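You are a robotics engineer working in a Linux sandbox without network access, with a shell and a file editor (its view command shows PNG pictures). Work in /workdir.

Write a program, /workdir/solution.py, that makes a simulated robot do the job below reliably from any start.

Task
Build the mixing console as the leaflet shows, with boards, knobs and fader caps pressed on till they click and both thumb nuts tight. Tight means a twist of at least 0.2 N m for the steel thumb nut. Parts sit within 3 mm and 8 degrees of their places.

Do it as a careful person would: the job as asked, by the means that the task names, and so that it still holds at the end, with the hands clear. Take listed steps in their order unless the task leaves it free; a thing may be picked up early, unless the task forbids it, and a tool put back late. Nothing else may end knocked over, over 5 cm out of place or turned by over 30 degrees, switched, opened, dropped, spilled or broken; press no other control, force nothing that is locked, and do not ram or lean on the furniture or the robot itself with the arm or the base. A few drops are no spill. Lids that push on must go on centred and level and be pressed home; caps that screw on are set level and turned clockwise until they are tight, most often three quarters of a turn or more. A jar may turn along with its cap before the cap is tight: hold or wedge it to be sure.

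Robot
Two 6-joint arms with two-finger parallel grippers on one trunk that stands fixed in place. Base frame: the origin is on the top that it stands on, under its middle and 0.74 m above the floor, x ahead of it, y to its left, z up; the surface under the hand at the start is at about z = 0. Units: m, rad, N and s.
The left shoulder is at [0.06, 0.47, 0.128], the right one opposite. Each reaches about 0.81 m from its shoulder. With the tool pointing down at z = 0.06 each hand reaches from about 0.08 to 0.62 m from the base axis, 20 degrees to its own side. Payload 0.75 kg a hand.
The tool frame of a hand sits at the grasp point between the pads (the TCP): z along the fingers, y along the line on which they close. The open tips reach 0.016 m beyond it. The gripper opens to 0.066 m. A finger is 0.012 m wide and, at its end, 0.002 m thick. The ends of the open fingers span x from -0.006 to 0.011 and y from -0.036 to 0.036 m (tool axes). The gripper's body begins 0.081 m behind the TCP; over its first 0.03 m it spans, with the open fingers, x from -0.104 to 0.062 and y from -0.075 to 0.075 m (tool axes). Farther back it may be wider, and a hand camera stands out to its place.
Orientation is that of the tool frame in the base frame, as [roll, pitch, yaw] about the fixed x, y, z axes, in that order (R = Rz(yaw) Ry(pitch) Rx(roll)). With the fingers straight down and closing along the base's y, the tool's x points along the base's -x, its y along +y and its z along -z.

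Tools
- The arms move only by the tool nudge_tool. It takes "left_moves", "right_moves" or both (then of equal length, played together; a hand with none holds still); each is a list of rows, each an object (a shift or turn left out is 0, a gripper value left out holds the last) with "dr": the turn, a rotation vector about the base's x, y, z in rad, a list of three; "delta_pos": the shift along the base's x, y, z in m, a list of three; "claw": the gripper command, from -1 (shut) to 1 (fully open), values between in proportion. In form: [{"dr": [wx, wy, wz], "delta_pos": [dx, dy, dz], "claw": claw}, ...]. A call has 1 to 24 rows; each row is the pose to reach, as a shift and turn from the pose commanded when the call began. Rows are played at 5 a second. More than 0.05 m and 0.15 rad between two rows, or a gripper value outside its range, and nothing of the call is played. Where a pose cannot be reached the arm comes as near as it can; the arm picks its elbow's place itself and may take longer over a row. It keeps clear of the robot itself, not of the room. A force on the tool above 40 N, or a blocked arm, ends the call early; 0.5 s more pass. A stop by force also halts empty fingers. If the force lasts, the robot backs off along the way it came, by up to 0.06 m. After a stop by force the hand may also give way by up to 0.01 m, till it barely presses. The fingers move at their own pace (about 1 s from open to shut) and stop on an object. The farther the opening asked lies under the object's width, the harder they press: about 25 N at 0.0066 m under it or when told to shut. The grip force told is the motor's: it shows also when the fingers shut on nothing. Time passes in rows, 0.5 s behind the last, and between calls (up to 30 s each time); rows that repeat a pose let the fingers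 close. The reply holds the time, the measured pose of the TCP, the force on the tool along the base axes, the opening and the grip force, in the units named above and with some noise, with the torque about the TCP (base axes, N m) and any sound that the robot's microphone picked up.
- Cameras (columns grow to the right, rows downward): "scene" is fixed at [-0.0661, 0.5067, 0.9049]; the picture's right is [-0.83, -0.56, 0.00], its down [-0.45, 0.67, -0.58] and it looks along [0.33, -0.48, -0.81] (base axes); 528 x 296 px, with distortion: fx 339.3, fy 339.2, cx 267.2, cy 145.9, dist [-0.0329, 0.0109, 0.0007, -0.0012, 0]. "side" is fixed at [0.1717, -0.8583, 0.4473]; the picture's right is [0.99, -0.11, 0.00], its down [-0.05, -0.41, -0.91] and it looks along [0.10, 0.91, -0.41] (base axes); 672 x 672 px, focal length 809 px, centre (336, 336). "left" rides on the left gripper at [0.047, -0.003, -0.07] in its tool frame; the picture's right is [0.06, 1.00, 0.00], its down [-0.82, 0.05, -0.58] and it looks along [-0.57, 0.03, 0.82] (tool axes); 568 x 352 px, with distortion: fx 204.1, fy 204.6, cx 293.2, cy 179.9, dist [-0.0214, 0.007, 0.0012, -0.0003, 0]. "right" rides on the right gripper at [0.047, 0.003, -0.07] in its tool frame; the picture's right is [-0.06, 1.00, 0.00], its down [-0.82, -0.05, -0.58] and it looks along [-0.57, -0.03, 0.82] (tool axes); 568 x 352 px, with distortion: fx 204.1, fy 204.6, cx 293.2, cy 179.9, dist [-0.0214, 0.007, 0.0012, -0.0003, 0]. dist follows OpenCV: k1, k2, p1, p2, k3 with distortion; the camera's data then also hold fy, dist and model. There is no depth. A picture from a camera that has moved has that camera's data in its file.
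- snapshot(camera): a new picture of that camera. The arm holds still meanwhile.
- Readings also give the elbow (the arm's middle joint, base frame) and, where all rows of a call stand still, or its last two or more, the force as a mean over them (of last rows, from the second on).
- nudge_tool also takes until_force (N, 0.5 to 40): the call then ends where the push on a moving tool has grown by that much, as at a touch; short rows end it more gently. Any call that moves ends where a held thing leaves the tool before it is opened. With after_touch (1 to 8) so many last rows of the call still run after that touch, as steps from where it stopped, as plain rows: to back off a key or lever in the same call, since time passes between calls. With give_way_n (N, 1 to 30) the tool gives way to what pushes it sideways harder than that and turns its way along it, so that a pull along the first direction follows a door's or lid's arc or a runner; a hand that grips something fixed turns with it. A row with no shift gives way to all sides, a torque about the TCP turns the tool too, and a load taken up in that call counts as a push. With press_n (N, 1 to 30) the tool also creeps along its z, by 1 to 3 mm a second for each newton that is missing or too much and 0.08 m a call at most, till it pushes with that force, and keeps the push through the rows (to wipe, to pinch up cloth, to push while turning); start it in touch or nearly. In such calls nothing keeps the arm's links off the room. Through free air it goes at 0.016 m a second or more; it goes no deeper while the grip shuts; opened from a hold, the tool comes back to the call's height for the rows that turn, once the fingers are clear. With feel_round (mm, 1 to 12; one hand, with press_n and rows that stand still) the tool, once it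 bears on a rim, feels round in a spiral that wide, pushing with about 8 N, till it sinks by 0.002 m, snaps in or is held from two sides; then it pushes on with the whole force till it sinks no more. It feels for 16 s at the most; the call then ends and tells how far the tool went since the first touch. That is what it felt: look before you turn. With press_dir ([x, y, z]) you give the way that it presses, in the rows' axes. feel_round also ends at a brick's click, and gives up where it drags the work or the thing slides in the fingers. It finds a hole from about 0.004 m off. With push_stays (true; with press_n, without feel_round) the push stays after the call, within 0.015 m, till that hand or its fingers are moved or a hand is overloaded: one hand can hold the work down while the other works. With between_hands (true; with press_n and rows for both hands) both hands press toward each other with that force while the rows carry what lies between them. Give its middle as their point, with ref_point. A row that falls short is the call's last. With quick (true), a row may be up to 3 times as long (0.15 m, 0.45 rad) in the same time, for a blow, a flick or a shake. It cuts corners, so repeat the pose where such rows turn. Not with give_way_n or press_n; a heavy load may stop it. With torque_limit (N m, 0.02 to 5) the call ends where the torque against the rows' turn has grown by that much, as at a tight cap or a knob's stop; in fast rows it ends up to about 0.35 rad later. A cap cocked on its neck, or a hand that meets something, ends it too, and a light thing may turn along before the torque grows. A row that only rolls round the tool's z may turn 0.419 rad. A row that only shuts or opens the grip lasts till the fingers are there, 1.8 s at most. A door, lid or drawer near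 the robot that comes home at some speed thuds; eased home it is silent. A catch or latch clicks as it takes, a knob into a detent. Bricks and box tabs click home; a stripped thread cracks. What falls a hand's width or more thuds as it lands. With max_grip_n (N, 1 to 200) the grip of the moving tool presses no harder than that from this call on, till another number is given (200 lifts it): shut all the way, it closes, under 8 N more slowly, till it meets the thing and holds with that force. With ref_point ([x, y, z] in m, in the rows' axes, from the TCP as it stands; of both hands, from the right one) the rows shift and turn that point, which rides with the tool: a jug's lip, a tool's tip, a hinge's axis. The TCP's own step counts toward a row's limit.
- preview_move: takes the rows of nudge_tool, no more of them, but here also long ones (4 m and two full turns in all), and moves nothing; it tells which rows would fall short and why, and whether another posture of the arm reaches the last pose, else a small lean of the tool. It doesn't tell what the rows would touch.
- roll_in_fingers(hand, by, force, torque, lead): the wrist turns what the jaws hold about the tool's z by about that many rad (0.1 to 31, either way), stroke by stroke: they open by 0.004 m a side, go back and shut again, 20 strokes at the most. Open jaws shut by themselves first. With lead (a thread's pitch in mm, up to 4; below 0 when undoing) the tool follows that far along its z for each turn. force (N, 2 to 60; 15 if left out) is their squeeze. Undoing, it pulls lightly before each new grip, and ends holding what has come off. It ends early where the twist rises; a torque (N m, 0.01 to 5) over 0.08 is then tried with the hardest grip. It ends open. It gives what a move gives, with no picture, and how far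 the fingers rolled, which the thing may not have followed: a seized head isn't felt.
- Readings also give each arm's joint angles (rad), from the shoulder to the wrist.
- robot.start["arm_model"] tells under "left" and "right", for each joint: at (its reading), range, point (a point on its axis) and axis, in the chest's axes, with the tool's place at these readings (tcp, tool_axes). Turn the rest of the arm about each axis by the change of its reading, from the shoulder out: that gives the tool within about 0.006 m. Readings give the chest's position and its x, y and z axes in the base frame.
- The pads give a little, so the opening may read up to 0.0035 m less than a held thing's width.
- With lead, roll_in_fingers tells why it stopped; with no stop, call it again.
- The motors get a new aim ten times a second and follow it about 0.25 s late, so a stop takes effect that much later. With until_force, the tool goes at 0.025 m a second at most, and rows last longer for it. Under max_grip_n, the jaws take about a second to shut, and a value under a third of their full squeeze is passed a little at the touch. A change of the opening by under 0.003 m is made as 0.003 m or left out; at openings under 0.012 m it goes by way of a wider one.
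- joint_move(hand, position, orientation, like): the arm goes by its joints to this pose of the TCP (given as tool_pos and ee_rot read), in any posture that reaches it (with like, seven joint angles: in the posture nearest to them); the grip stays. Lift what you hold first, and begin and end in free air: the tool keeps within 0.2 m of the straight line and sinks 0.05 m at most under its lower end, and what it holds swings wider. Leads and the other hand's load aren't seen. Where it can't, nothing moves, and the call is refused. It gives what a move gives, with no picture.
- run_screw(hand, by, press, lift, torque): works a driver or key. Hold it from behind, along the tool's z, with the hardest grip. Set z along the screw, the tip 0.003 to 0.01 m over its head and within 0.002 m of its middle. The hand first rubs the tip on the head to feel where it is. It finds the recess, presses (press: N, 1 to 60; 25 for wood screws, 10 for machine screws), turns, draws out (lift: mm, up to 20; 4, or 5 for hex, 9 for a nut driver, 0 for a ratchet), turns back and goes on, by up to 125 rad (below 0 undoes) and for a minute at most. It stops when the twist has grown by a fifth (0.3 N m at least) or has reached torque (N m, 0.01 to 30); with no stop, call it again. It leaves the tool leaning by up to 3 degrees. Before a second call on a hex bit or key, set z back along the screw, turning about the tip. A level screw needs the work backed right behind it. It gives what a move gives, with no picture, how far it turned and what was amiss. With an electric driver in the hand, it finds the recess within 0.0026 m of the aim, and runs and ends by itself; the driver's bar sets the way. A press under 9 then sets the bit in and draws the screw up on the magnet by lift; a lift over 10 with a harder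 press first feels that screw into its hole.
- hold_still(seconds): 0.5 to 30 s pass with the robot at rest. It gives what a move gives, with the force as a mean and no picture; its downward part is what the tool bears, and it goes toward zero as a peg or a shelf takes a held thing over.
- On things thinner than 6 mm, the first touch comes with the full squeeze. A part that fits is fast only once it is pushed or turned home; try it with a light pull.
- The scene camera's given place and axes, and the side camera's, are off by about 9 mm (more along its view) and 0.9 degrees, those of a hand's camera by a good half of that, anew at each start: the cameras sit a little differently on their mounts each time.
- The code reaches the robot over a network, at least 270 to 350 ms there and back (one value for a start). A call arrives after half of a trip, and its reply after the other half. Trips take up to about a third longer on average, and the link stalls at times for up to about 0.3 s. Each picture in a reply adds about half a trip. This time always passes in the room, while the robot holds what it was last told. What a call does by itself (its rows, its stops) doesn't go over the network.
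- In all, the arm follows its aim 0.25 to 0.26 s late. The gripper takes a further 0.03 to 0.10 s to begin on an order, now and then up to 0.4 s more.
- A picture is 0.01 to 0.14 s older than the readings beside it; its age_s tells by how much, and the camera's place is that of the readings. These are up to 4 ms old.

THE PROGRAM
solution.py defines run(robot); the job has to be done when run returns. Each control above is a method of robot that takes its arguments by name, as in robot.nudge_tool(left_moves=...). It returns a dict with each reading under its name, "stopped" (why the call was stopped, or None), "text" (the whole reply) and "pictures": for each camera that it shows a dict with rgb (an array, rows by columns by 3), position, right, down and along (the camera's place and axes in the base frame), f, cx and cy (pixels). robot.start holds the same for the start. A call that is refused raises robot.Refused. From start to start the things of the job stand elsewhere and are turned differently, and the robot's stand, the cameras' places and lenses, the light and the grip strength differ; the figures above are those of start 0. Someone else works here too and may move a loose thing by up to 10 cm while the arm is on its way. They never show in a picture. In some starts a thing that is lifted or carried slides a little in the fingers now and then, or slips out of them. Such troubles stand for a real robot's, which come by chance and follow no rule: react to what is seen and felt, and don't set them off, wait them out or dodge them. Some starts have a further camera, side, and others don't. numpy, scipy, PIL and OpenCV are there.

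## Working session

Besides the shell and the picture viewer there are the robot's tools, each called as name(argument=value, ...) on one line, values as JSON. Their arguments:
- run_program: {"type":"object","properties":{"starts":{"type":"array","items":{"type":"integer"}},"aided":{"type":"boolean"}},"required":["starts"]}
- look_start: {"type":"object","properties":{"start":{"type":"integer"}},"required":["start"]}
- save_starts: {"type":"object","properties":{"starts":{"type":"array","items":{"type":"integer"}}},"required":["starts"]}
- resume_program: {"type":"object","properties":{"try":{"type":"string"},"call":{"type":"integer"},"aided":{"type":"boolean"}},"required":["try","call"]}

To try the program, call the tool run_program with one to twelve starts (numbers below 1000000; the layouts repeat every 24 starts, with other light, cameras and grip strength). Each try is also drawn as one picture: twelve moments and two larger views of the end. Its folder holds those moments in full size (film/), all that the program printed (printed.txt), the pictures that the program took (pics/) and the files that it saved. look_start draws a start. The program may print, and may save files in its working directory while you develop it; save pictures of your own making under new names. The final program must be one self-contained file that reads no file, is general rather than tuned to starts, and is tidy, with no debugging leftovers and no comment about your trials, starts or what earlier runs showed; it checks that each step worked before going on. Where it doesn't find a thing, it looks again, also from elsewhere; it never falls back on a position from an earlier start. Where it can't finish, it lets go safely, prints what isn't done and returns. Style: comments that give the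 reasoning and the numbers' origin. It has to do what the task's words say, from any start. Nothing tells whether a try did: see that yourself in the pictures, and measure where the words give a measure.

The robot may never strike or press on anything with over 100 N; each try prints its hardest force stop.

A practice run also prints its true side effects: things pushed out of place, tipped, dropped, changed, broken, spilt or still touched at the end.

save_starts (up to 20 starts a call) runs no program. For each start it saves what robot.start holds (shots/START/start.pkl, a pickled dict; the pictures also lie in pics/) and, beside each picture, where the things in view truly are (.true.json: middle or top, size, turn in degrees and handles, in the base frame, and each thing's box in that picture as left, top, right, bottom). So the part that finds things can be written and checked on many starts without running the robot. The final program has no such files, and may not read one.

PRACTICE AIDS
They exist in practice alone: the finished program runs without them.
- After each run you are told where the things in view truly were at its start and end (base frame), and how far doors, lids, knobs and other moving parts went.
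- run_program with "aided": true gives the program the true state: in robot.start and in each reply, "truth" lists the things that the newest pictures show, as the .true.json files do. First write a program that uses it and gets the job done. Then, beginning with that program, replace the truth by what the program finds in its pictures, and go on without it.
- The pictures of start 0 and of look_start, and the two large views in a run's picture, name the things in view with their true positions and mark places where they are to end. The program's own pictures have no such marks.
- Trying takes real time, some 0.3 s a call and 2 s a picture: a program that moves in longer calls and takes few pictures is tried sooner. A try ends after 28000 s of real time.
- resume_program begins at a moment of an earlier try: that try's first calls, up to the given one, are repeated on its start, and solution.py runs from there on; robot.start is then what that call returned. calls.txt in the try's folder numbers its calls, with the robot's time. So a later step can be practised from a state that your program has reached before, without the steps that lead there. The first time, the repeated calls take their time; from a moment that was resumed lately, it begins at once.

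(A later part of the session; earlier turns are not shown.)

```bash
cd /workdir; python3 - <<'E'
import json,glob,pickle
for s in (0,24,1,25,23,47,71,95,119,13,37):
    d=pickle.load(open(f'shots/{s}/start.pkl','rb'))
    T={}
    for f in glob.glob(f'shots/{s}/pics/*.true.json'):
        for t in json.load(open(f))['things']:
            T[(t['name'],tuple(t['centre']))]=t
    print('==',s,list(d['pictures']),d['left_tool_pos'],d['right_tool_pos'], d['pictures']['scene']['position'],d['pictures']['scene']['f'],d['pictures']['left']['f'],d['pictures']['left']['dist'],[ (k,T[k]['yaw']) for k in T if k[0] in('console case','needle meter')])
E
cat > solution.py <<'E'
import numpy as np, pickle
from scipy.spatial.transform import Rotation as Ro
def run(robot):
    print([a for a in dir(robot) if not a.startswith('_')])
    s=robot.start
    print(s.get('truth'))
    log=[]
    def snap(c):
        r=robot.snapshot(camera=c); log.append(r); return r
    def jm(h,p,R):
        try:
            r=robot.joint_move(hand=h,position=list(p),orientation=list(Ro.from_matrix(R).as_euler('xyz')))
            print(r['text'])
        except robot.Refused as e: print('refused',e)
    D=np.diag([-1.,1,-1])
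    def ori(yaw=0,pitch=0): return Ro.from_euler('z',yaw,degrees=True).as_matrix()@Ro.from_euler('y',pitch,degrees=True).as_matrix()@D
    jm('left',[.35,.35,.25],ori())
    r=snap('scene'); print(r['text'], r.keys())
    for y in (-.1,0,.09):
        for x,z in ((.47,.10),(.52,.16),(.57,.22)):
            jm('right',[x,y,z],ori(0,-15)); snap('right')
    pickle.dump(log,open('log.pkl','wb'))
E
```

```text
== 0 ['scene', 'right', 'left', 'side'] [0.353, 0.0354, 0.2138] [0.3256, -0.263, 0.2634] [-0.0661  0.5067  0.9049] 339.3 204.1 [-0.0214  0.007   0.0012 -0.0003  0.    ] [(('console case', (0.295, 0.031, 0.024)), -97.0), (('needle meter', (0.39, -0.338, 0.011)), -68.0)]
== 24 ['scene', 'right', 'left', 'side'] [0.3529, 0.0359, 0.2138] [0.2964, -0.1949, 0.2758] [-0.1211  0.4847  0.9084] 340.0 204.1 [-0.0214  0.007   0.0012 -0.0003  0.    ] [(('console case', (0.295, 0.031, 0.024)), -97.0), (('needle meter', (0.39, -0.338, 0.011)), -68.0)]
== 1 ['scene', 'right', 'left', 'side'] [0.3532, 0.0262, 0.2131] [0.278, -0.3133, 0.3433] [ 0.6208 -0.6471  0.6877] 308.2 204.1 [-0.0214  0.007   0.0012 -0.0003  0.    ] [(('console case', (0.259, -0.019, 0.024)), -83.0), (('needle meter', (0.38, -0.384, 0.011)), -82.0)]
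== 25 ['scene', 'right', 'left', 'side'] [0.3527, 0.0353, 0.2136] [0.379, -0.3714, 0.2403] [-0.1335 -0.3753  0.8997] 296.4 204.1 [-0.0214  0.007   0.0012 -0.0003  0.    ] [(('console case', (0.259, -0.019, 0.024)), -83.0), (('needle meter', (0.38, -0.384, 0.011)), -82.0)]
== 23 ['scene', 'right', 'left', 'side'] [0.2733, 0.3618, 0.3136] [0.396, -0.4698, 0.2048] [ 0.3711 -0.0982  1.0961] 389.1 204.1 [-0.0214  0.007   0.0012 -0.0003  0.    ] [(('console case', (0.218, 0.017, 0.024)), 96.0), (('needle meter', (0.007, 0.243, 0.011)), 67.0)]
== 47 ['scene', 'right', 'left', 'side'] [0.285, 0.307, 0.3303] [0.396, -0.4697, 0.2047] [ 0.3659 -0.0819  1.0983] 389.1 204.1 [-0.0214  0.007   0.0012 -0.0003  0.    ] [(('console case', (0.218, 0.017, 0.024)), 96.0), (('needle meter', (0.007, 0.243, 0.011)), 67.0)]
== 71 ['scene', 'right', 'left', 'side'] [0.3251, 0.462, 0.2383] [0.3958, -0.4697, 0.2046] [ 0.421  -0.2908  1.0546] 355.6 204.1 [-0.0214  0.007   0.0012 -0.0003  0.    ] [(('console case', (0.218, 0.017, 0.024)), 96.0), (('needle meter', (0.007, 0.243, 0.011)), 67.0)]
== 95 ['scene', 'right', 'left', 'side'] [0.2954, 0.3646, 0.2695] [0.396, -0.4697, 0.2047] [-0.1505 -0.4611  0.9242] 303.3 204.1 [-0.0214  0.007   0.0012 -0.0003  0.    ] [(('console case', (0.218, 0.017, 0.024)), 96.0), (('needle meter', (0.007, 0.243, 0.011)), 67.0)]
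== 119 ['scene', 'right', 'left', 'side'] [0.2983, 0.3416, 0.3396] [0.3957, -0.4699, 0.2047] [ 0.4327 -0.2323  1.0598] 362.0 204.1 [-0.0214  0.007   0.0012 -0.0003  0.    ] [(('console case', (0.218, 0.017, 0.024)), 96.0), (('needle meter', (0.007, 0.243, 0.011)), 67.0)]
== 13 ['scene', 'right', 'left', 'side'] [0.3967, 0.4694, 0.281] [0.3708, -0.4294, 0.2855] [0.0088 0.1424 1.0953] 389.1 204.1 [-0.0214  0.007   0.0012 -0.0003  0.    ] [(('console case', (0.29, -0.023, 0.024)), -87.0), (('needle meter', (0.423, -0.4, 0.011)), -122.0)]
== 37 ['scene', 'right', 'left', 'side'] [0.3536, 0.0285, 0.2134] [0.3106, -0.2806, 0.3035] [-0.0345  0.4495  0.9088] 340.9 204.1 [-0.0214  0.007   0.0012 -0.0003  0.    ] [(('console case', (0.29, -0.023, 0.024)), -87.0), (('needle meter', (0.423, -0.4, 0.011)), -122.0)]
```

run_program(starts=[0], aided=true)

```text
start 0: the program ran to its end; ended at 13 s after 20 calls; force stops 0; side effects: none; picture: runs/004_start0/film.png
truly, at the start (base frame, m): console case middle [0.295, 0.031, 0.024], turned -97.0 degrees; needle meter middle [0.39, -0.338, 0.011], turned -68.0 degrees; faceplate middle [0.261, 0.339, 0.014], turned -94.0 degrees; red channel board middle [0.18, -0.215, 0.016], turned -94.0 degrees; yellow channel board middle [0.26, -0.153, 0.016], turned -86.0 degrees; green channel board middle [0.251, -0.271, 0.016], turned -92.0 degrees; blue channel board middle [0.287, -0.371, 0.016], turned -57.0 degrees; steel thumb nut middle [0.454, -0.157, 0.007], turned -115.0 degrees; steel thumb nut middle [0.424, -0.269, 0.007], turned -77.0 degrees; red fader cap middle [0.393, -0.194, 0.007], turned -95.0 degrees; console knob middle [0.42, 0.183, 0.009], turned -91.0 degrees; yellow fader cap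 middle [0.445, -0.208, 0.007], turned -75.0 degrees; console knob middle [0.416, 0.376, 0.009], turned -76.0 degrees; green fader cap middle [0.438, -0.075, 0.007], turned -92.0 degrees; console knob middle [0.417, 0.224, 0.009], turned -103.0 degrees; blue fader cap middle [0.371, -0.157, 0.007], turned -106.0 degrees
truly, at the end (base frame, m): console case middle [0.295, 0.031, 0.024], turned -97.0 degrees; needle meter middle [0.39, -0.338, 0.011], turned -68.0 degrees; faceplate middle [0.261, 0.339, 0.014], turned -94.0 degrees; red channel board middle [0.18, -0.215, 0.016], turned -94.0 degrees; yellow channel board middle [0.26, -0.153, 0.016], turned -86.0 degrees; green channel board middle [0.251, -0.271, 0.016], turned -92.0 degrees; blue channel board middle [0.287, -0.371, 0.016], turned -57.0 degrees; steel thumb nut middle [0.454, -0.157, 0.007], turned -115.0 degrees; steel thumb nut middle [0.424, -0.269, 0.007], turned -77.0 degrees; red fader cap middle [0.393, -0.194, 0.007], turned -95.0 degrees; console knob middle [0.42, 0.183, 0.009], turned -91.0 degrees; yellow fader cap middle [0.445, -0.208, 0.007], turned -75.0 degrees; console knob middle [0.416, 0.376, 0.009], turned -76.0 degrees; green fader cap middle [0.438, -0.075, 0.007], turned -92.0 degrees; console knob middle [0.417, 0.224, 0.009], turned -103.0 degrees; blue fader cap middle [0.371, -0.157, 0.007], turned -106.0 degrees
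 'foot_top_z': [0.0, 0.013]}]
time_s: 2.2
left_tool_pos: [0.352, 0.3472, 0.2408]
left_ee_rot: [3.127, -0.03, 3.14]
left_force: [5.2, -1.8, 2.9]
left_ft_torque: [0.02, 0.13, -0.01]
left_opening: 0.066
left_finger_force: 0.1
left_joint angles: [0.398, -0.119, 0.0, 1.665, 0.0, 1.628, 0.396]
left_elbow: [0.082, 0.461, 0.4331]
right_tool_pos: [0.3257, -0.2628, 0.2633]
right_ee_rot: [-3.135, -0.009, -3.141]
right_force: [0.0, 0.2, 0.0]
right_ft_torque: [-0.06, 0.08, 0.01]
right_opening: 0.066
right_finger_force: 0.1
right_joint angles: [0.661, -0.061, 0.0, 1.525, 0.0, 1.689, 0.661]
right_elbow: [0.0919, -0.4449, 0.4309]
chest position: [-0.0, 0.0, 0.1281]
chest axes: [[1.0, 0.0, 0.0], [0.0, 1.0, 0.0], [0.0, 0.0, 1.0]]
taken dict_keys(['stopped', 'text', 'taken', 'truth', 'pictures'])
time_s: 4.4
left_tool_pos: [0.3518, 0.3478, 0.2404]
left_ee_rot: [3.127, -0.03, 3.141]
left_force: [5.1, -1.1, 1.4]
left_ft_torque: [0.03, 0.13, 0.01]
left_opening: 0.066
left_finger_force: 0.0
left_joint angles: [0.398, -0.12, 0.0, 1.669, -0.002, 1.628, 0.396]
left_elbow: [0.0811, 0.461, 0.4332]
right_tool_pos: [0.467, -0.1047, 0.0913]
right_ee_rot: [-3.122, 0.239, -3.138]
right_force: [-6.0, -6.1, 0.1]
right_ft_torque: [-0.05, 0.11, -0.02]
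right_opening: 0.066
right_finger_force: 0.2
right_joint angles: [0.798, 0.609, 0.0, 1.147, -0.194, 1.237, 0.846]
right_elbow: [0.2141, -0.3119, 0.3399]
chest position: [-0.0, 0.0, 0.1281]
chest axes: [[1.0, 0.0, 0.0], [0.0, 1.0, 0.0], [0.0, 0.0, 1.0]]
time_s: 6.5
left_tool_pos: [0.3516, 0.348, 0.2404]
left_ee_rot: [3.127, -0.03, 3.141]
left_force: [4.5, -1.4, 1.2]
left_ft_torque: [0.02, 0.11, 0.01]
left_opening: 0.066
left_finger_force: 0.0
left_joint angles: [0.396, -0.12, 0.0, 1.669, -0.002, 1.628, 0.396]
left_elbow: [0.0811, 0.461, 0.4332]
right_tool_pos: [0.5176, -0.0996, 0.1509]
right_ee_rot: [-3.126, 0.248, -3.136]
right_force: [-9.4, -8.7, -3.7]
right_ft_torque: [0.03, -0.13, 0.02]
right_opening: 0.066
right_finger_force: 0.1
right_joint angles: [0.74, 0.81, 0.0, 0.586, -0.176, 1.573, 0.721]
right_elbow: [0.2509, -0.2959, 0.2919]
chest position: [-0.0, 0.0, 0.1281]
chest axes: [[1.0, 0.0, 0.0], [0.0, 1.0, 0.0], [0.0, 0.0, 1.0]]
refused it found no way there; nothing moved
refused it found no way there; nothing moved
refused it found no way there; nothing moved
refused it found no way there; nothing moved
refused it found no way there; nothing moved
refused it found no way there; nothing moved
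refused it found no way there; nothing moved
```

```bash
cd /workdir; ls -R runs/004_start0; cat runs/004_start0/calls.txt; head -c 1200 runs/004_start0/printed.txt
```

```text
runs/004_start0:
calls.txt
film
film.png
log.pkl
pics
printed.txt
solution.py

runs/004_start0/film:
00_0s.png
01_0s.png
02_3s.png
03_3s.png
04_3s.png
05_8s.png
06_8s.png
07_13s.png
08_13s.png
09_13s.png
10_13s.png
11_13s.png

runs/004_start0/pics:
000_left.json
000_left.png
000_right.json
000_right.png
000_scene.json
000_scene.png
000_side.json
000_side.png
002_scene.json
002_scene.png
004_right.json
004_right.png
006_right.json
006_right.png
008_right.json
008_right.png
011_right.json
011_right.png
013_right.json
013_right.png
015_right.json
015_right.png
017_right.json
017_right.png
019_right.json
019_right.png
021_right.json
021_right.png
1 2.2 s joint_move
2 2.5 s snapshot
3 4.4 s joint_move
4 4.8 s snapshot
5 6.5 s joint_move
6 6.9 s snapshot
7 7.6 s snapshot
8 8.4 s snapshot
9 9.3 s snapshot
10 10.1 s snapshot
11 10.9 s snapshot
12 11.8 s snapshot
13 12.7 s snapshot
['Refused', 'start']
[{'name': 'console case', 'centre': [0.295, 0.031, 0.024], 'size': [0.266, 0.168, 0.048], 'yaw': -97.0, 'tilt': 0, 'foot_top_z': [0.0, 0.048]}, {'name': 'needle meter', 'centre': [0.39, -0.338, 0.011], 'size': [0.048, 0.03, 0.021], 'yaw': -68.0, 'tilt': 0, 'foot_top_z': [0.0, 0.021]}, {'name': 'faceplate', 'centre': [0.261, 0.339, 0.014], 'size': [0.24, 0.165, 0.027], 'yaw': -94.0, 'tilt': 0, 'foot_top_z': [0.0, 0.027], 'handles': [[0.239, 0.444, 0.022], [0.282, 0.235, 0.022]]}, {'name': 'red channel board', 'centre': [0.18, -0.215, 0.016], 'size': [0.034, 0.108, 0.032], 'yaw': -94.0, 'tilt': 0, 'foot_top_z': [0.0, 0.032]}, {'name': 'yellow channel board', 'centre': [0.26, -0.153, 0.016], 'size': [0.034, 0.108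, 0.032], 'yaw': -86.0, 'tilt': 0, 'foot_top_z': [0.0, 0.032]}, {'name': 'green channel board', 'centre': [0.251, -0.271, 0.016], 'size': [0.034, 0.108, 0.032], 'yaw': -92.0, 'tilt': 0, 'foot_top_z': [0.0, 0.032]}, {'name': 'blue channel board', 'centre': [0.287, -0.371, 0.016], 'size': [0.034, 0.108, 0.032], 'yaw': -57.0, 'tilt': 0, 'foot_top_z': [0.0, 0.032]}, {'name': 'steel thumb nut', 'centre': [0.454, -0.157, 0.007], 'size': [0.026, 0.026, 0.014], 'y
```

View /workdir/runs/004_start0/film.png

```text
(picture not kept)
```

```bash
mkdir -p /workdir/dev; cd /workdir; cat > dev/base0.py <<'E'
import numpy as np, pickle, time, cv2
from scipy.spatial.transform import Rotation as Ro
np.set_printoptions(precision=4,suppress=True,linewidth=200)
D=np.diag([-1.,1,-1])
SH={'left':np.array([.06,.47,.128]),'right':np.array([.06,-.47,.128])}
def Rz(a): return Ro.from_euler('z',a,degrees=True).as_matrix()
def Ry(a): return Ro.from_euler('y',a,degrees=True).as_matrix()
def Rx(a): return Ro.from_euler('x',a,degrees=True).as_matrix()
def ori(yaw=0,pitch=0,roll=0): return Rz(yaw)@Ry(pitch)@Rx(roll)@D
def reach(h,p,R): return np.linalg.norm(np.array(p)-.2*R[:,2]-SH[h])
class Bot:
    def __init__(s,robot):
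        s.robot=robot; s.r=robot.start; s.log=[]; s.pics=[]
    def pos(s,h): return np.array(s.r[h+'_tool_pos'])
    def rot(s,h): return Ro.from_euler('xyz',s.r[h+'_ee_rot']).as_matrix()
    def call(s,name,**k):
        t=time.time(); r=getattr(s.robot,name)(**k)
        if 'time_s' in r: s.r=r
        s.log.append((name,k,{a:b for a,b in r.items() if a!='pictures'},time.time()-t)); return r
    def snap(s,c,tag=''):
        r=s.call('snapshot',camera=c); p=dict(r['pictures'][c]); p['cam']=c; p['tag']=tag
        p['read']={a:b for a,b in s.r.items() if a not in('pictures','text')}; p['truth']=r.get('truth'); s.pics.append(p); return p
    def rel(s,h,d=(0,0,0),w=(0,0,0),claw=None,step=.03,hold=0,**k):
        d=np.array(d,float);w=np.array(w,float)
        n=int(max(1,np.ceil(np.linalg.norm(d)/step),np.ceil(np.linalg.norm(w)/.14)))
        if n+hold>24:
            s.rel(h,d/2,w/2,claw,step,0,**k); return s.rel(h,d/2,w/2,claw,step,hold,**k)
        rows=[dict(delta_pos=list(d*min(1,(i+1)/n)),dr=list(w*min(1,(i+1)/n))) for i in range(n+hold)]
        if claw is not None: rows[0]['claw']=claw
        return s.call('nudge_tool',**{h+'_moves':rows},**k)
    def go(s,h,p,R=None,n=1,**k):
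        if R is None: R=s.rot(h)
        for i in range(n):
            r=s.rel(h,np.array(p)-s.pos(h),Ro.from_matrix(R@s.rot(h).T).as_rotvec(),**k)
            if r['stopped']: print('stopped',r['stopped'])
        return r
    def save(s):
        pickle.dump(dict(log=s.log,pics=s.pics),open('log.pkl','wb'))
def run(robot):
    b=Bot(robot)
    try: main(b)
    finally: b.save()
E
cat > dev/e1.py <<'E'
def main(b):
    r=b.go('right',[.3,-.3,.2],ori()); print(r['text'],r.keys(),r['pictures'].keys())
    for p,R in (([.46,.10,.10],ori(-5,-12,-15)),([.46,.19,.10],ori(-5,-12,0)),([.51,.10,.17],ori(-5,-20,-15)),([.52,.19,.17],ori(-5,-20,0)),([.57,.10,.24],ori(-5,-30,-20)),([.57,.19,.24],ori(-5,-30,0))):
        print(reach('left',p,R))
        b.go('left',p,R,2); b.snap('left')
    b.go('left',[.3,.3,.2],ori())
    for p,R in (([.45,-.02,.10],ori(-5,-12,15)),([.50,-.02,.17],ori(-5,-20,15)),([.56,-.03,.24],ori(-5,-30,25))):
        print(reach('right',p,R))
        b.go('right',p,R,2); b.snap('right')
    b.go('right',[.3,-.05,.2],ori())
    b.go('right',[.28,-.02,.10],ori(),2); b.snap('right')
    print(b.call('preview_move',right_moves=[dict(delta_pos=[0,.3,0])])['text'])
    for ax in range(3):
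        for sg in (1,-1):
            for i in range(8):
                p0=b.pos('right'); d=np.zeros(3); d[ax]=.001*sg
                r=b.rel('right',d)
                print(d*1e3,(b.pos('right')-p0)*1e3,r['right_ee_rot'],r['right_force'],r['time_s'])
    print([(l[0],round(l[3],2)) for l in b.log])
E
cat dev/base0.py dev/e1.py > solution.py
```

```text
(no output)
```

run_program(starts=[0], aided=true)

```text
start 0: the program ran to its end; ended at 92 s after 82 calls; force stops 0; side effects: none; picture: runs/005_start0/film.png
truly, at the start (base frame, m): console case middle [0.295, 0.031, 0.024], turned -97.0 degrees; needle meter middle [0.39, -0.338, 0.011], turned -68.0 degrees; faceplate middle [0.261, 0.339, 0.014], turned -94.0 degrees; red channel board middle [0.18, -0.215, 0.016], turned -94.0 degrees; yellow channel board middle [0.26, -0.153, 0.016], turned -86.0 degrees; green channel board middle [0.251, -0.271, 0.016], turned -92.0 degrees; blue channel board middle [0.287, -0.371, 0.016], turned -57.0 degrees; steel thumb nut middle [0.454, -0.157, 0.007], turned -115.0 degrees; steel thumb nut middle [0.424, -0.269, 0.007], turned -77.0 degrees; red fader cap middle [0.393, -0.194, 0.007], turned -95.0 degrees; console knob middle [0.42, 0.183, 0.009], turned -91.0 degrees; yellow fader cap middle [0.445, -0.208, 0.007], turned -75.0 degrees; console knob middle [0.416, 0.376, 0.009], turned -76.0 degrees; green fader cap middle [0.438, -0.075, 0.007], turned -92.0 degrees; console knob middle [0.417, 0.224, 0.009], turned -103.0 degrees; blue fader cap middle [0.371, -0.157, 0.007], turned -106.0 degrees
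truly, at the end (base frame, m): console case middle [0.295, 0.031, 0.024], turned -97.0 degrees; needle meter middle [0.39, -0.338, 0.011], turned -68.0 degrees; faceplate middle [0.261, 0.339, 0.014], turned -94.0 degrees; red channel board middle [0.18, -0.215, 0.016], turned -94.0 degrees; yellow channel board middle [0.26, -0.153, 0.016], turned -86.0 degrees; green channel board middle [0.251, -0.271, 0.016], turned -92.0 degrees; blue channel board middle [0.287, -0.371, 0.016], turned -57.0 degrees; steel thumb nut middle [0.454, -0.157, 0.007], turned -115.0 degrees; steel thumb nut middle [0.424, -0.269, 0.007], turned -77.0 degrees; red fader cap middle [0.393, -0.194, 0.007], turned -95.0 degrees; console knob middle [0.42, 0.183, 0.009], turned -91.0 degrees; yellow fader cap middle [0.445, -0.208, 0.007], turned -75.0 degrees; console knob middle [0.416, 0.376, 0.009], turned -76.0 degrees; green fader cap middle [0.438, -0.075, 0.007], turned -92.0 degrees; console knob middle [0.417, 0.224, 0.009], turned -103.0 degrees; blue fader cap middle [0.371, -0.157, 0.007], turned -106.0 degrees
8  0.6] [-3.107, -0.021, 3.138] [-1.2, -2.5, -2.4] 82.2
[0. 0. 1.] [0.1 0.4 1.6] [-3.11, -0.021, 3.138] [-1.7, -2.4, -2.1] 83.3
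[ 0.  0. -1.] [0.2 0.2 0.4] [-3.11, -0.021, 3.138] [1.3, 1.9, -0.8] 84.3
[ 0.  0. -1.] [0.5 0.3 0.3] [-3.112, -0.019, 3.138] [0.5, 2.3, 0.2] 85.4
[ 0.  0. -1.] [0.2 0.2 0.2] [-3.114, -0.019, 3.138] [1.1, 1.7, -0.4] 86.5
[ 0.  0. -1.] [0.1 0.6 0. ] [-3.117, -0.017, 3.138] [2.1, 4.7, 0.9] 87.5
[ 0.  0. -1.] [ 0.3  0.4 -0.1] [-3.119, -0.015, 3.138] [3.6, 5.8, 1.3] 88.5
[ 0.  0. -1.] [ 0.  -0.3 -0.8] [-3.121, -0.016, 3.138] [2.4, 6.6, 1.3] 89.6
[ 0.  0. -1.] [ 0.2 -0.1 -0.8] [-3.121, -0.016, 3.138] [2.3, 7.1, 1.0] 90.7
[ 0.  0. -1.] [ 0.  -0.2 -0.2] [-3.121, -0.016, 3.138] [2.3, 4.7, 1.0] 91.7
[('nudge_tool', 1.11), ('nudge_tool', 1.53), ('nudge_tool', 0.77), ('snapshot', 1.13), ('nudge_tool', 1.35), ('nudge_tool', 1.4), ('snapshot', 1.01), ('nudge_tool', 1.33), ('nudge_tool', 0.69), ('snapshot', 0.96), ('nudge_tool', 1.4), ('nudge_tool', 1.22), ('snapshot', 1.04), ('nudge_tool', 1.27), ('nudge_tool', 0.88), ('snapshot', 1.09), ('nudge_tool', 1.12), ('nudge_tool', 1.42), ('snapshot', 0.87), ('nudge_tool', 2.08), ('nudge_tool', 2.56), ('nudge_tool', 1.5), ('snapshot', 1.1), ('nudge_tool', 1.26), ('nudge_tool', 0.7), ('snapshot', 0.94), ('nudge_tool', 1.42), ('nudge_tool', 1.36), ('snapshot', 0.89), ('nudge_tool', 1.82), ('nudge_tool', 1.11), ('nudge_tool', 1.43), ('snapshot', 1.24), ('preview_move', 0.35), ('nudge_tool', 0.65), ('nudge_tool', 0.81), ('nudge_tool', 0.74), ('nudge_tool', 1.4), ('nudge_tool', 0.81), ('nudge_tool', 0.83), ('nudge_tool', 0.79), ('nudge_tool', 0.6), ('nudge_tool', 1.37), ('nudge_tool', 0.59), ('nudge_tool', 0.82), ('nudge_tool', 0.79), ('nudge_tool', 0.8), ('nudge_tool', 1.42), ('nudge_tool', 0.83), ('nudge_tool', 0.81), ('nudge_tool', 0.61), ('nudge_tool', 0.86), ('nudge_tool', 1.4), ('nudge_tool', 0.81), ('nudge_tool', 0.83), ('nudge_tool', 0.84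), ('nudge_tool', 0.9), ('nudge_tool', 1.2), ('nudge_tool', 0.61), ('nudge_tool', 0.75), ('nudge_tool', 0.76), ('nudge_tool', 0.87), ('nudge_tool', 1.39), ('nudge_tool', 0.58), ('nudge_tool', 0.65), ('nudge_tool', 0.57), ('nudge_tool', 0.62), ('nudge_tool', 1.12), ('nudge_tool', 0.58), ('nudge_tool', 0.84), ('nudge_tool', 0.87), ('nudge_tool', 0.86), ('nudge_tool', 1.41), ('nudge_tool', 0.81), ('nudge_tool', 0.8), ('nudge_tool', 0.85), ('nudge_tool', 0.78), ('nudge_tool', 1.31), ('nudge_tool', 0.61), ('nudge_tool', 0.62), ('nudge_tool', 0.63), ('nudge_tool', 0.93)]
```

```bash
cd /workdir; head -n -1 runs/005_start0/printed.txt; cat > dev/mont.py <<'E'
import pickle,cv2,sys,numpy as np,glob
def load(run):
    return pickle.load(open(glob.glob(f'/workdir/runs/{int(run):03d}_*/log.pkl')[0],'rb'))
def mont(ims,cols=3,out='/workdir/v/a.png'):
    ims=list(ims)
    h=max(i.shape[0] for i in ims);w=max(i.shape[1] for i in ims)
    ims=[cv2.copyMakeBorder(i,0,h-i.shape[0],0,w-i.shape[1],0) for i in ims]
    while len(ims)%cols: ims.append(ims[0]*0)
    cv2.imwrite(out,np.vstack([np.hstack(ims[i:i+cols]) for i in range(0,len(ims),cols)])[...,::-1])
if __name__=='__main__':
    L=load(sys.argv[1]); idx=eval(sys.argv[2]); cols=int(sys.argv[3]); sc=float(sys.argv[4]); rot=len(sys.argv)>5
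    ims=[]
    for i in idx:
        im=cv2.resize(L['pics'][i]['rgb'],None,fx=sc,fy=sc,interpolation=cv2.INTER_CUBIC)
        if rot: im=im[::-1,::-1].copy()
        cv2.putText(im,f"{i} {L['pics'][i]['tag']}",(5,15),0,.5,(255,0,255)); ims.append(im)
    mont(ims,cols)
E
python3 dev/mont.py 5 'range(9)' 3 1.2 r
```

```text
time_s: 1.3
left_tool_pos: [0.3529, 0.0356, 0.2137]
left_ee_rot: [3.129, -0.007, 3.14]
left_force: [0.4, -1.2, 1.1]
left_ft_torque: [0.07, 0.03, -0.02]
left_opening: 0.066
left_finger_force: 0.0
left_joint angles: [0.977, 0.73, 0.0, 0.497, 0.0, 1.929, 0.976]
left_elbow: [0.1969, 0.2669, 0.3119]
right_tool_pos: [0.3024, -0.297, 0.1985]
right_ee_rot: [-3.133, -0.01, -3.14]
right_force: [2.9, 2.8, 2.5]
right_ft_torque: [-0.02, 0.09, 0.0]
right_opening: 0.066
right_finger_force: 0.0
right_joint angles: [0.62, -0.187, 0.0, 1.876, 0.0, 1.468, 0.616]
right_elbow: [0.062, -0.4681, 0.4338]
right joints allow a turn about the tool's z of: [2.443, -3.665]
chest position: [-0.0, 0.0, 0.1281]
chest axes: [[1.0, 0.0, 0.0], [0.0, 1.0, 0.0], [0.0, 0.0, 1.0]] dict_keys(['stopped', 'text', 'time_s', 'left_tool_pos', 'left_ee_rot', 'left_force', 'left_ft_torque', 'left_opening', 'left_finger_force', 'left_joint angles', 'left_elbow', 'right_tool_pos', 'right_ee_rot', 'right_force', 'right_ft_torque', 'right_opening', 'right_finger_force', 'right_joint angles', 'right_elbow', "right joints allow a turn about the tool's z of", 'chest position', 'chest axes', 'truth', 'pictures']) dict_keys([])
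0.5078889856592621
0.4827628246495028
0.5466377225080944
0.5305845772367414
0.5831915038189223
0.5686381602480755
0.5539076240589592
0.5916014298593214
0.6053987046268484
right hand would fall short: row 1 (row 1: the arm is stretched; short by 0.213 m and 0.0 rad; no clear posture reaches the last pose from here)
[1. 0. 0.] [ 1.5  2.5 -0.3] [-3.135, -0.007, 3.14] [-4.0, -7.5, -1.1] 42.2
[1. 0. 0.] [ 0.5 -0.2  0. ] [-3.135, -0.007, 3.14] [-3.5, -6.5, -2.0] 43.2
[1. 0. 0.] [1.6 0.4 0.6] [-3.135, -0.009, 3.14] [-4.1, -8.4, -1.4] 44.3
[1. 0. 0.] [ 0.8 -0.2 -0.2] [-3.135, -0.007, 3.14] [-3.2, -7.0, -1.4] 45.4
[1. 0. 0.] [0.7 0.4 0. ] [-3.135, -0.009, 3.14] [-4.9, -7.3, -1.3] 46.4
[1. 0. 0.] [ 1.3  0.3 -0.5] [-3.135, -0.009, 3.14] [-4.6, -7.8, -2.1] 47.4
[1. 0. 0.] [ 0.7 -0.4  0.1] [-3.133, -0.009, 3.14] [-3.7, -7.0, -1.0] 48.5
[1. 0. 0.] [1.5 0.3 0.7] [-3.135, -0.009, 3.14] [-4.4, -7.2, -1.8] 49.5
[-1.  0.  0.] [0.2 0.2 0.1] [-3.135, -0.009, 3.14] [-2.3, -4.8, -1.7] 50.5
[-1.  0.  0.] [0.1 0.1 0. ] [-3.135, -0.009, 3.14] [-0.2, -1.6, 1.3] 51.6
[-1.  0.  0.] [ 0.   0.  -0.1] [-3.135, -0.009, 3.14] [-0.4, 0.4, 0.7] 52.6
[-1.  0.  0.] [-0.1  0.1 -0.4] [-3.135, -0.009, 3.14] [3.1, 3.7, 2.4] 53.7
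[-1.  0.  0.] [-0.8  0.2  0. ] [-3.135, -0.009, 3.14] [0.6, -0.3, 0.7] 54.7
[-1.  0.  0.] [-0.6  0.3 -0.4] [-3.135, -0.009, 3.14] [1.0, 1.8, 1.6] 55.7
[-1.  0.  0.] [-1.5  0.2 -0.7] [-3.133, -0.009, 3.138] [2.4, 3.2, 1.7] 56.8
[-1.  0.  0.] [-0.7 -1.  -1.3] [-3.13, -0.01, 3.138] [2.2, 4.4, 2.0] 57.8
[0. 1. 0.] [-0.6  0.2  0. ] [-3.13, -0.01, 3.138] [0.5, -0.2, 1.0] 58.8
[0. 1. 0.] [-0.7  0.2  0.1] [-3.128, -0.012, 3.138] [-2.4, -6.6, -1.9] 59.9
[0. 1. 0.] [0.3 0.7 0.7] [-3.131, -0.011, 3.138] [-3.6, -7.2, -2.2] 60.9
[0. 1. 0.] [-0.2  1.2  1.4] [-3.133, -0.009, 3.138] [-2.7, -8.1, -1.0] 61.9
[0. 1. 0.] [-0.7  0.6  0.5] [-3.134, -0.009, 3.138] [-4.0, -7.6, -1.2] 62.9
[0. 1. 0.] [0.4 1.3 0.7] [-3.134, -0.009, 3.138] [-3.3, -7.9, -1.9] 64.0
[0. 1. 0.] [0.  1.  0.3] [-3.134, -0.009, 3.138] [-3.4, -8.2, -1.7] 65.1
[0. 1. 0.] [-0.2  1.4 -0.6] [-3.134, -0.009, 3.138] [-3.8, -7.8, -1.6] 66.1
[ 0. -1.  0.] [0.  0.3 0. ] [-3.134, -0.009, 3.14] [-1.7, -3.4, 0.6] 67.1
[ 0. -1.  0.] [ 0.1  0.2 -0.1] [-3.134, -0.009, 3.14] [1.1, 2.4, 0.9] 68.3
[ 0. -1.  0.] [-0.1 -0.1 -0.3] [-3.134, -0.009, 3.14] [2.1, 1.9, 1.8] 69.4
[ 0. -1.  0.] [-0.5 -1.  -2.5] [-3.131, -0.01, 3.14] [1.8, 4.1, 1.8] 70.5
[ 0. -1.  0.] [-0.3 -0.7 -1.1] [-3.13, -0.01, 3.14] [2.9, 5.3, 0.4] 71.7
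[ 0. -1.  0.] [-0.5 -1.1 -2. ] [-3.126, -0.012, 3.14] [1.9, 5.5, 1.7] 72.7
[ 0. -1.  0.] [-0.5 -1.4 -2.4] [-3.121, -0.016, 3.14] [1.8, 6.2, 0.1] 73.7
[ 0. -1.  0.] [-0.2 -1.  -1.3] [-3.119, -0.016, 3.14] [3.1, 6.5, 0.2] 74.8
[0. 0. 1.] [ 0.1 -0.2 -0.1] [-3.119, -0.016, 3.14] [1.7, 4.3, 0.1] 75.8
[0. 0. 1.] [-0.1 -0.3  0.1] [-3.119, -0.016, 3.14] [1.1, 3.9, -0.8] 76.9
[0. 0. 1.] [ 0.  -0.6  0. ] [-3.116, -0.017, 3.14] [1.7, 2.7, -1.6] 78.0
[0. 0. 1.] [-0.5 -0.7  0.5] [-3.112, -0.019, 3.138] [0.2, -1.3, -1.4] 79.0
[0. 0. 1.] [0.  0.1 0.4] [-3.112, -0.019, 3.138] [1.7, 2.8, -1.5] 80.1
[0. 0. 1.] [-0.1 -0.3  0.2] [-3.11, -0.019, 3.138] [0.5, 2.2, -2.3] 81.2
[0. 0. 1.] [-0.2 -0.8  0.6] [-3.107, -0.021, 3.138] [-1.2, -2.5, -2.4] 82.2
[0. 0. 1.] [0.1 0.4 1.6] [-3.11, -0.021, 3.138] [-1.7, -2.4, -2.1] 83.3
[ 0.  0. -1.] [0.2 0.2 0.4] [-3.11, -0.021, 3.138] [1.3, 1.9, -0.8] 84.3
[ 0.  0. -1.] [0.5 0.3 0.3] [-3.112, -0.019, 3.138] [0.5, 2.3, 0.2] 85.4
[ 0.  0. -1.] [0.2 0.2 0.2] [-3.114, -0.019, 3.138] [1.1, 1.7, -0.4] 86.5
[ 0.  0. -1.] [0.1 0.6 0. ] [-3.117, -0.017, 3.138] [2.1, 4.7, 0.9] 87.5
[ 0.  0. -1.] [ 0.3  0.4 -0.1] [-3.119, -0.015, 3.138] [3.6, 5.8, 1.3] 88.5
[ 0.  0. -1.] [ 0.  -0.3 -0.8] [-3.121, -0.016, 3.138] [2.4, 6.6, 1.3] 89.6
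[ 0.  0. -1.] [ 0.2 -0.1 -0.8] [-3.121, -0.016, 3.138] [2.3, 7.1, 1.0] 90.7
[ 0.  0. -1.] [ 0.  -0.2 -0.2] [-3.121, -0.016, 3.138] [2.3, 4.7, 1.0] 91.7
```

View /workdir/v/a.png

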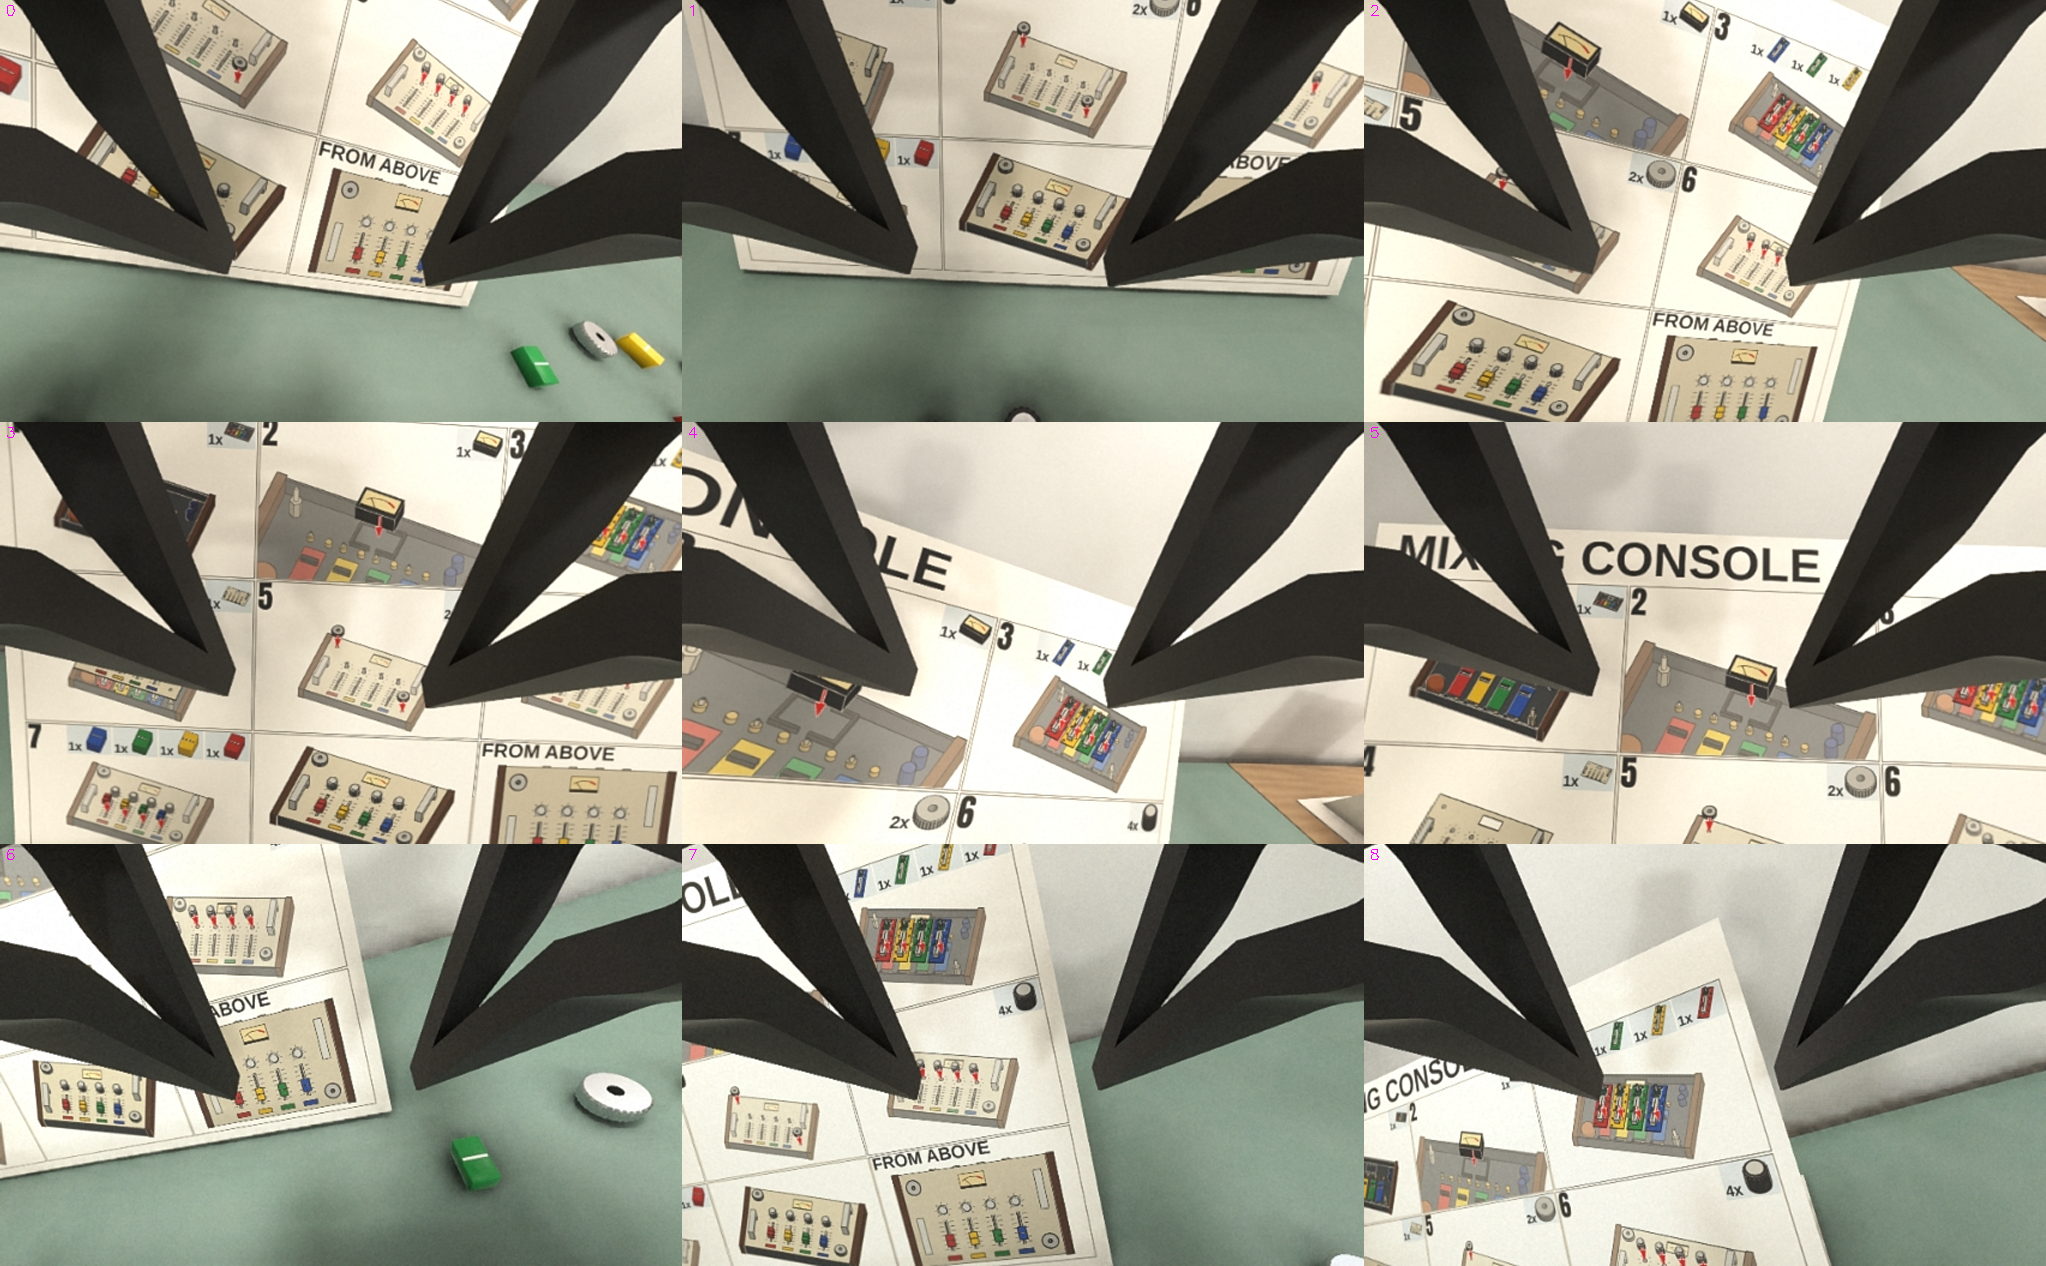

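```bash
cd /workdir; cat > dev/e2.py <<'E'
def main(b):
    import os; print(os.getcwd(),os.cpu_count(),os.path.exists('/workdir/dev'),time.time())
    T=b.robot.start['truth']
    def th(n,i=0): return [t for t in T if t['name'].startswith(n)][i]
    def view(h,c,z,yaw,pitch=0,roll=0,tag='',back=0):
        # camera axis through c
        R=ori(yaw,pitch,roll); cam=R@np.array([.047,0,-.07]); ax=R@np.array([-np.sin(.38),0,np.cos(.38)])
        c=np.array(c); t=(z+cam[2]-c[2])/-ax[2]; p=c-t*ax-cam
        if reach(h,p,R)>.595: print('skip',tag); return
        b.go(h,p,R,1,hold=2); b.snap(h,tag)
    b.go('left',[.25,.33,.2],ori())
    b.snap('scene'); b.snap('side')
    c=th('console case')['centre']
    for h,sg in (('right',-1),('left',1)):
        y0=-sg*45
        view(h,c,.2,0,tag='case')
        for cl in (.5,0,-.4,-.7,-1,1):
            b.rel(h,claw=cl,hold=3); b.snap(h,'finger')
        for yaw in (0,y0,2*y0,3*y0): view(h,c,.12,yaw,tag='case')
        for dx,dy in ((-.05,.08),(.05,.08),(.05,0),(-.05,0)):
            for yaw in (0,2*y0): view(h,np.array(c)+[dx,sg*dy,0],.085,yaw,tag='case')
        view(h,c,.085,0,-25,tag='case'); view(h,c,.085,2*y0,-25,tag='case')
        names=('green ch','needle','red fader','steel') if h=='right' else ('face','console knob')
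        for n in names:
            t=th(n); z=t['size'][2]+.035
            b.rel(h,[0,0,.04])
            view(h,t['centre'],.13,0,tag=n)
            for yaw,pitch in ((0,0),(0,-30),(y0,0),(2*y0,0),(2*y0,-30),(y0,18)): view(h,t['centre'],z,yaw,pitch,tag=n)
            if n=='face':
                for dx,dy in ((-.05,.08),(.05,.08),(.05,-.08),(-.05,-.08)):
                    for yaw in (0,2*y0): view(h,np.array(t['centre'])+[dx,dy,0],.065,yaw,tag=n)
        b.rel(h,[0,0,.08]); b.go(h,[.25,.33*sg,.2],ori())
    print(time.time())
E
cat dev/base0.py dev/e2.py > solution.py
```

```text
(no output)
```

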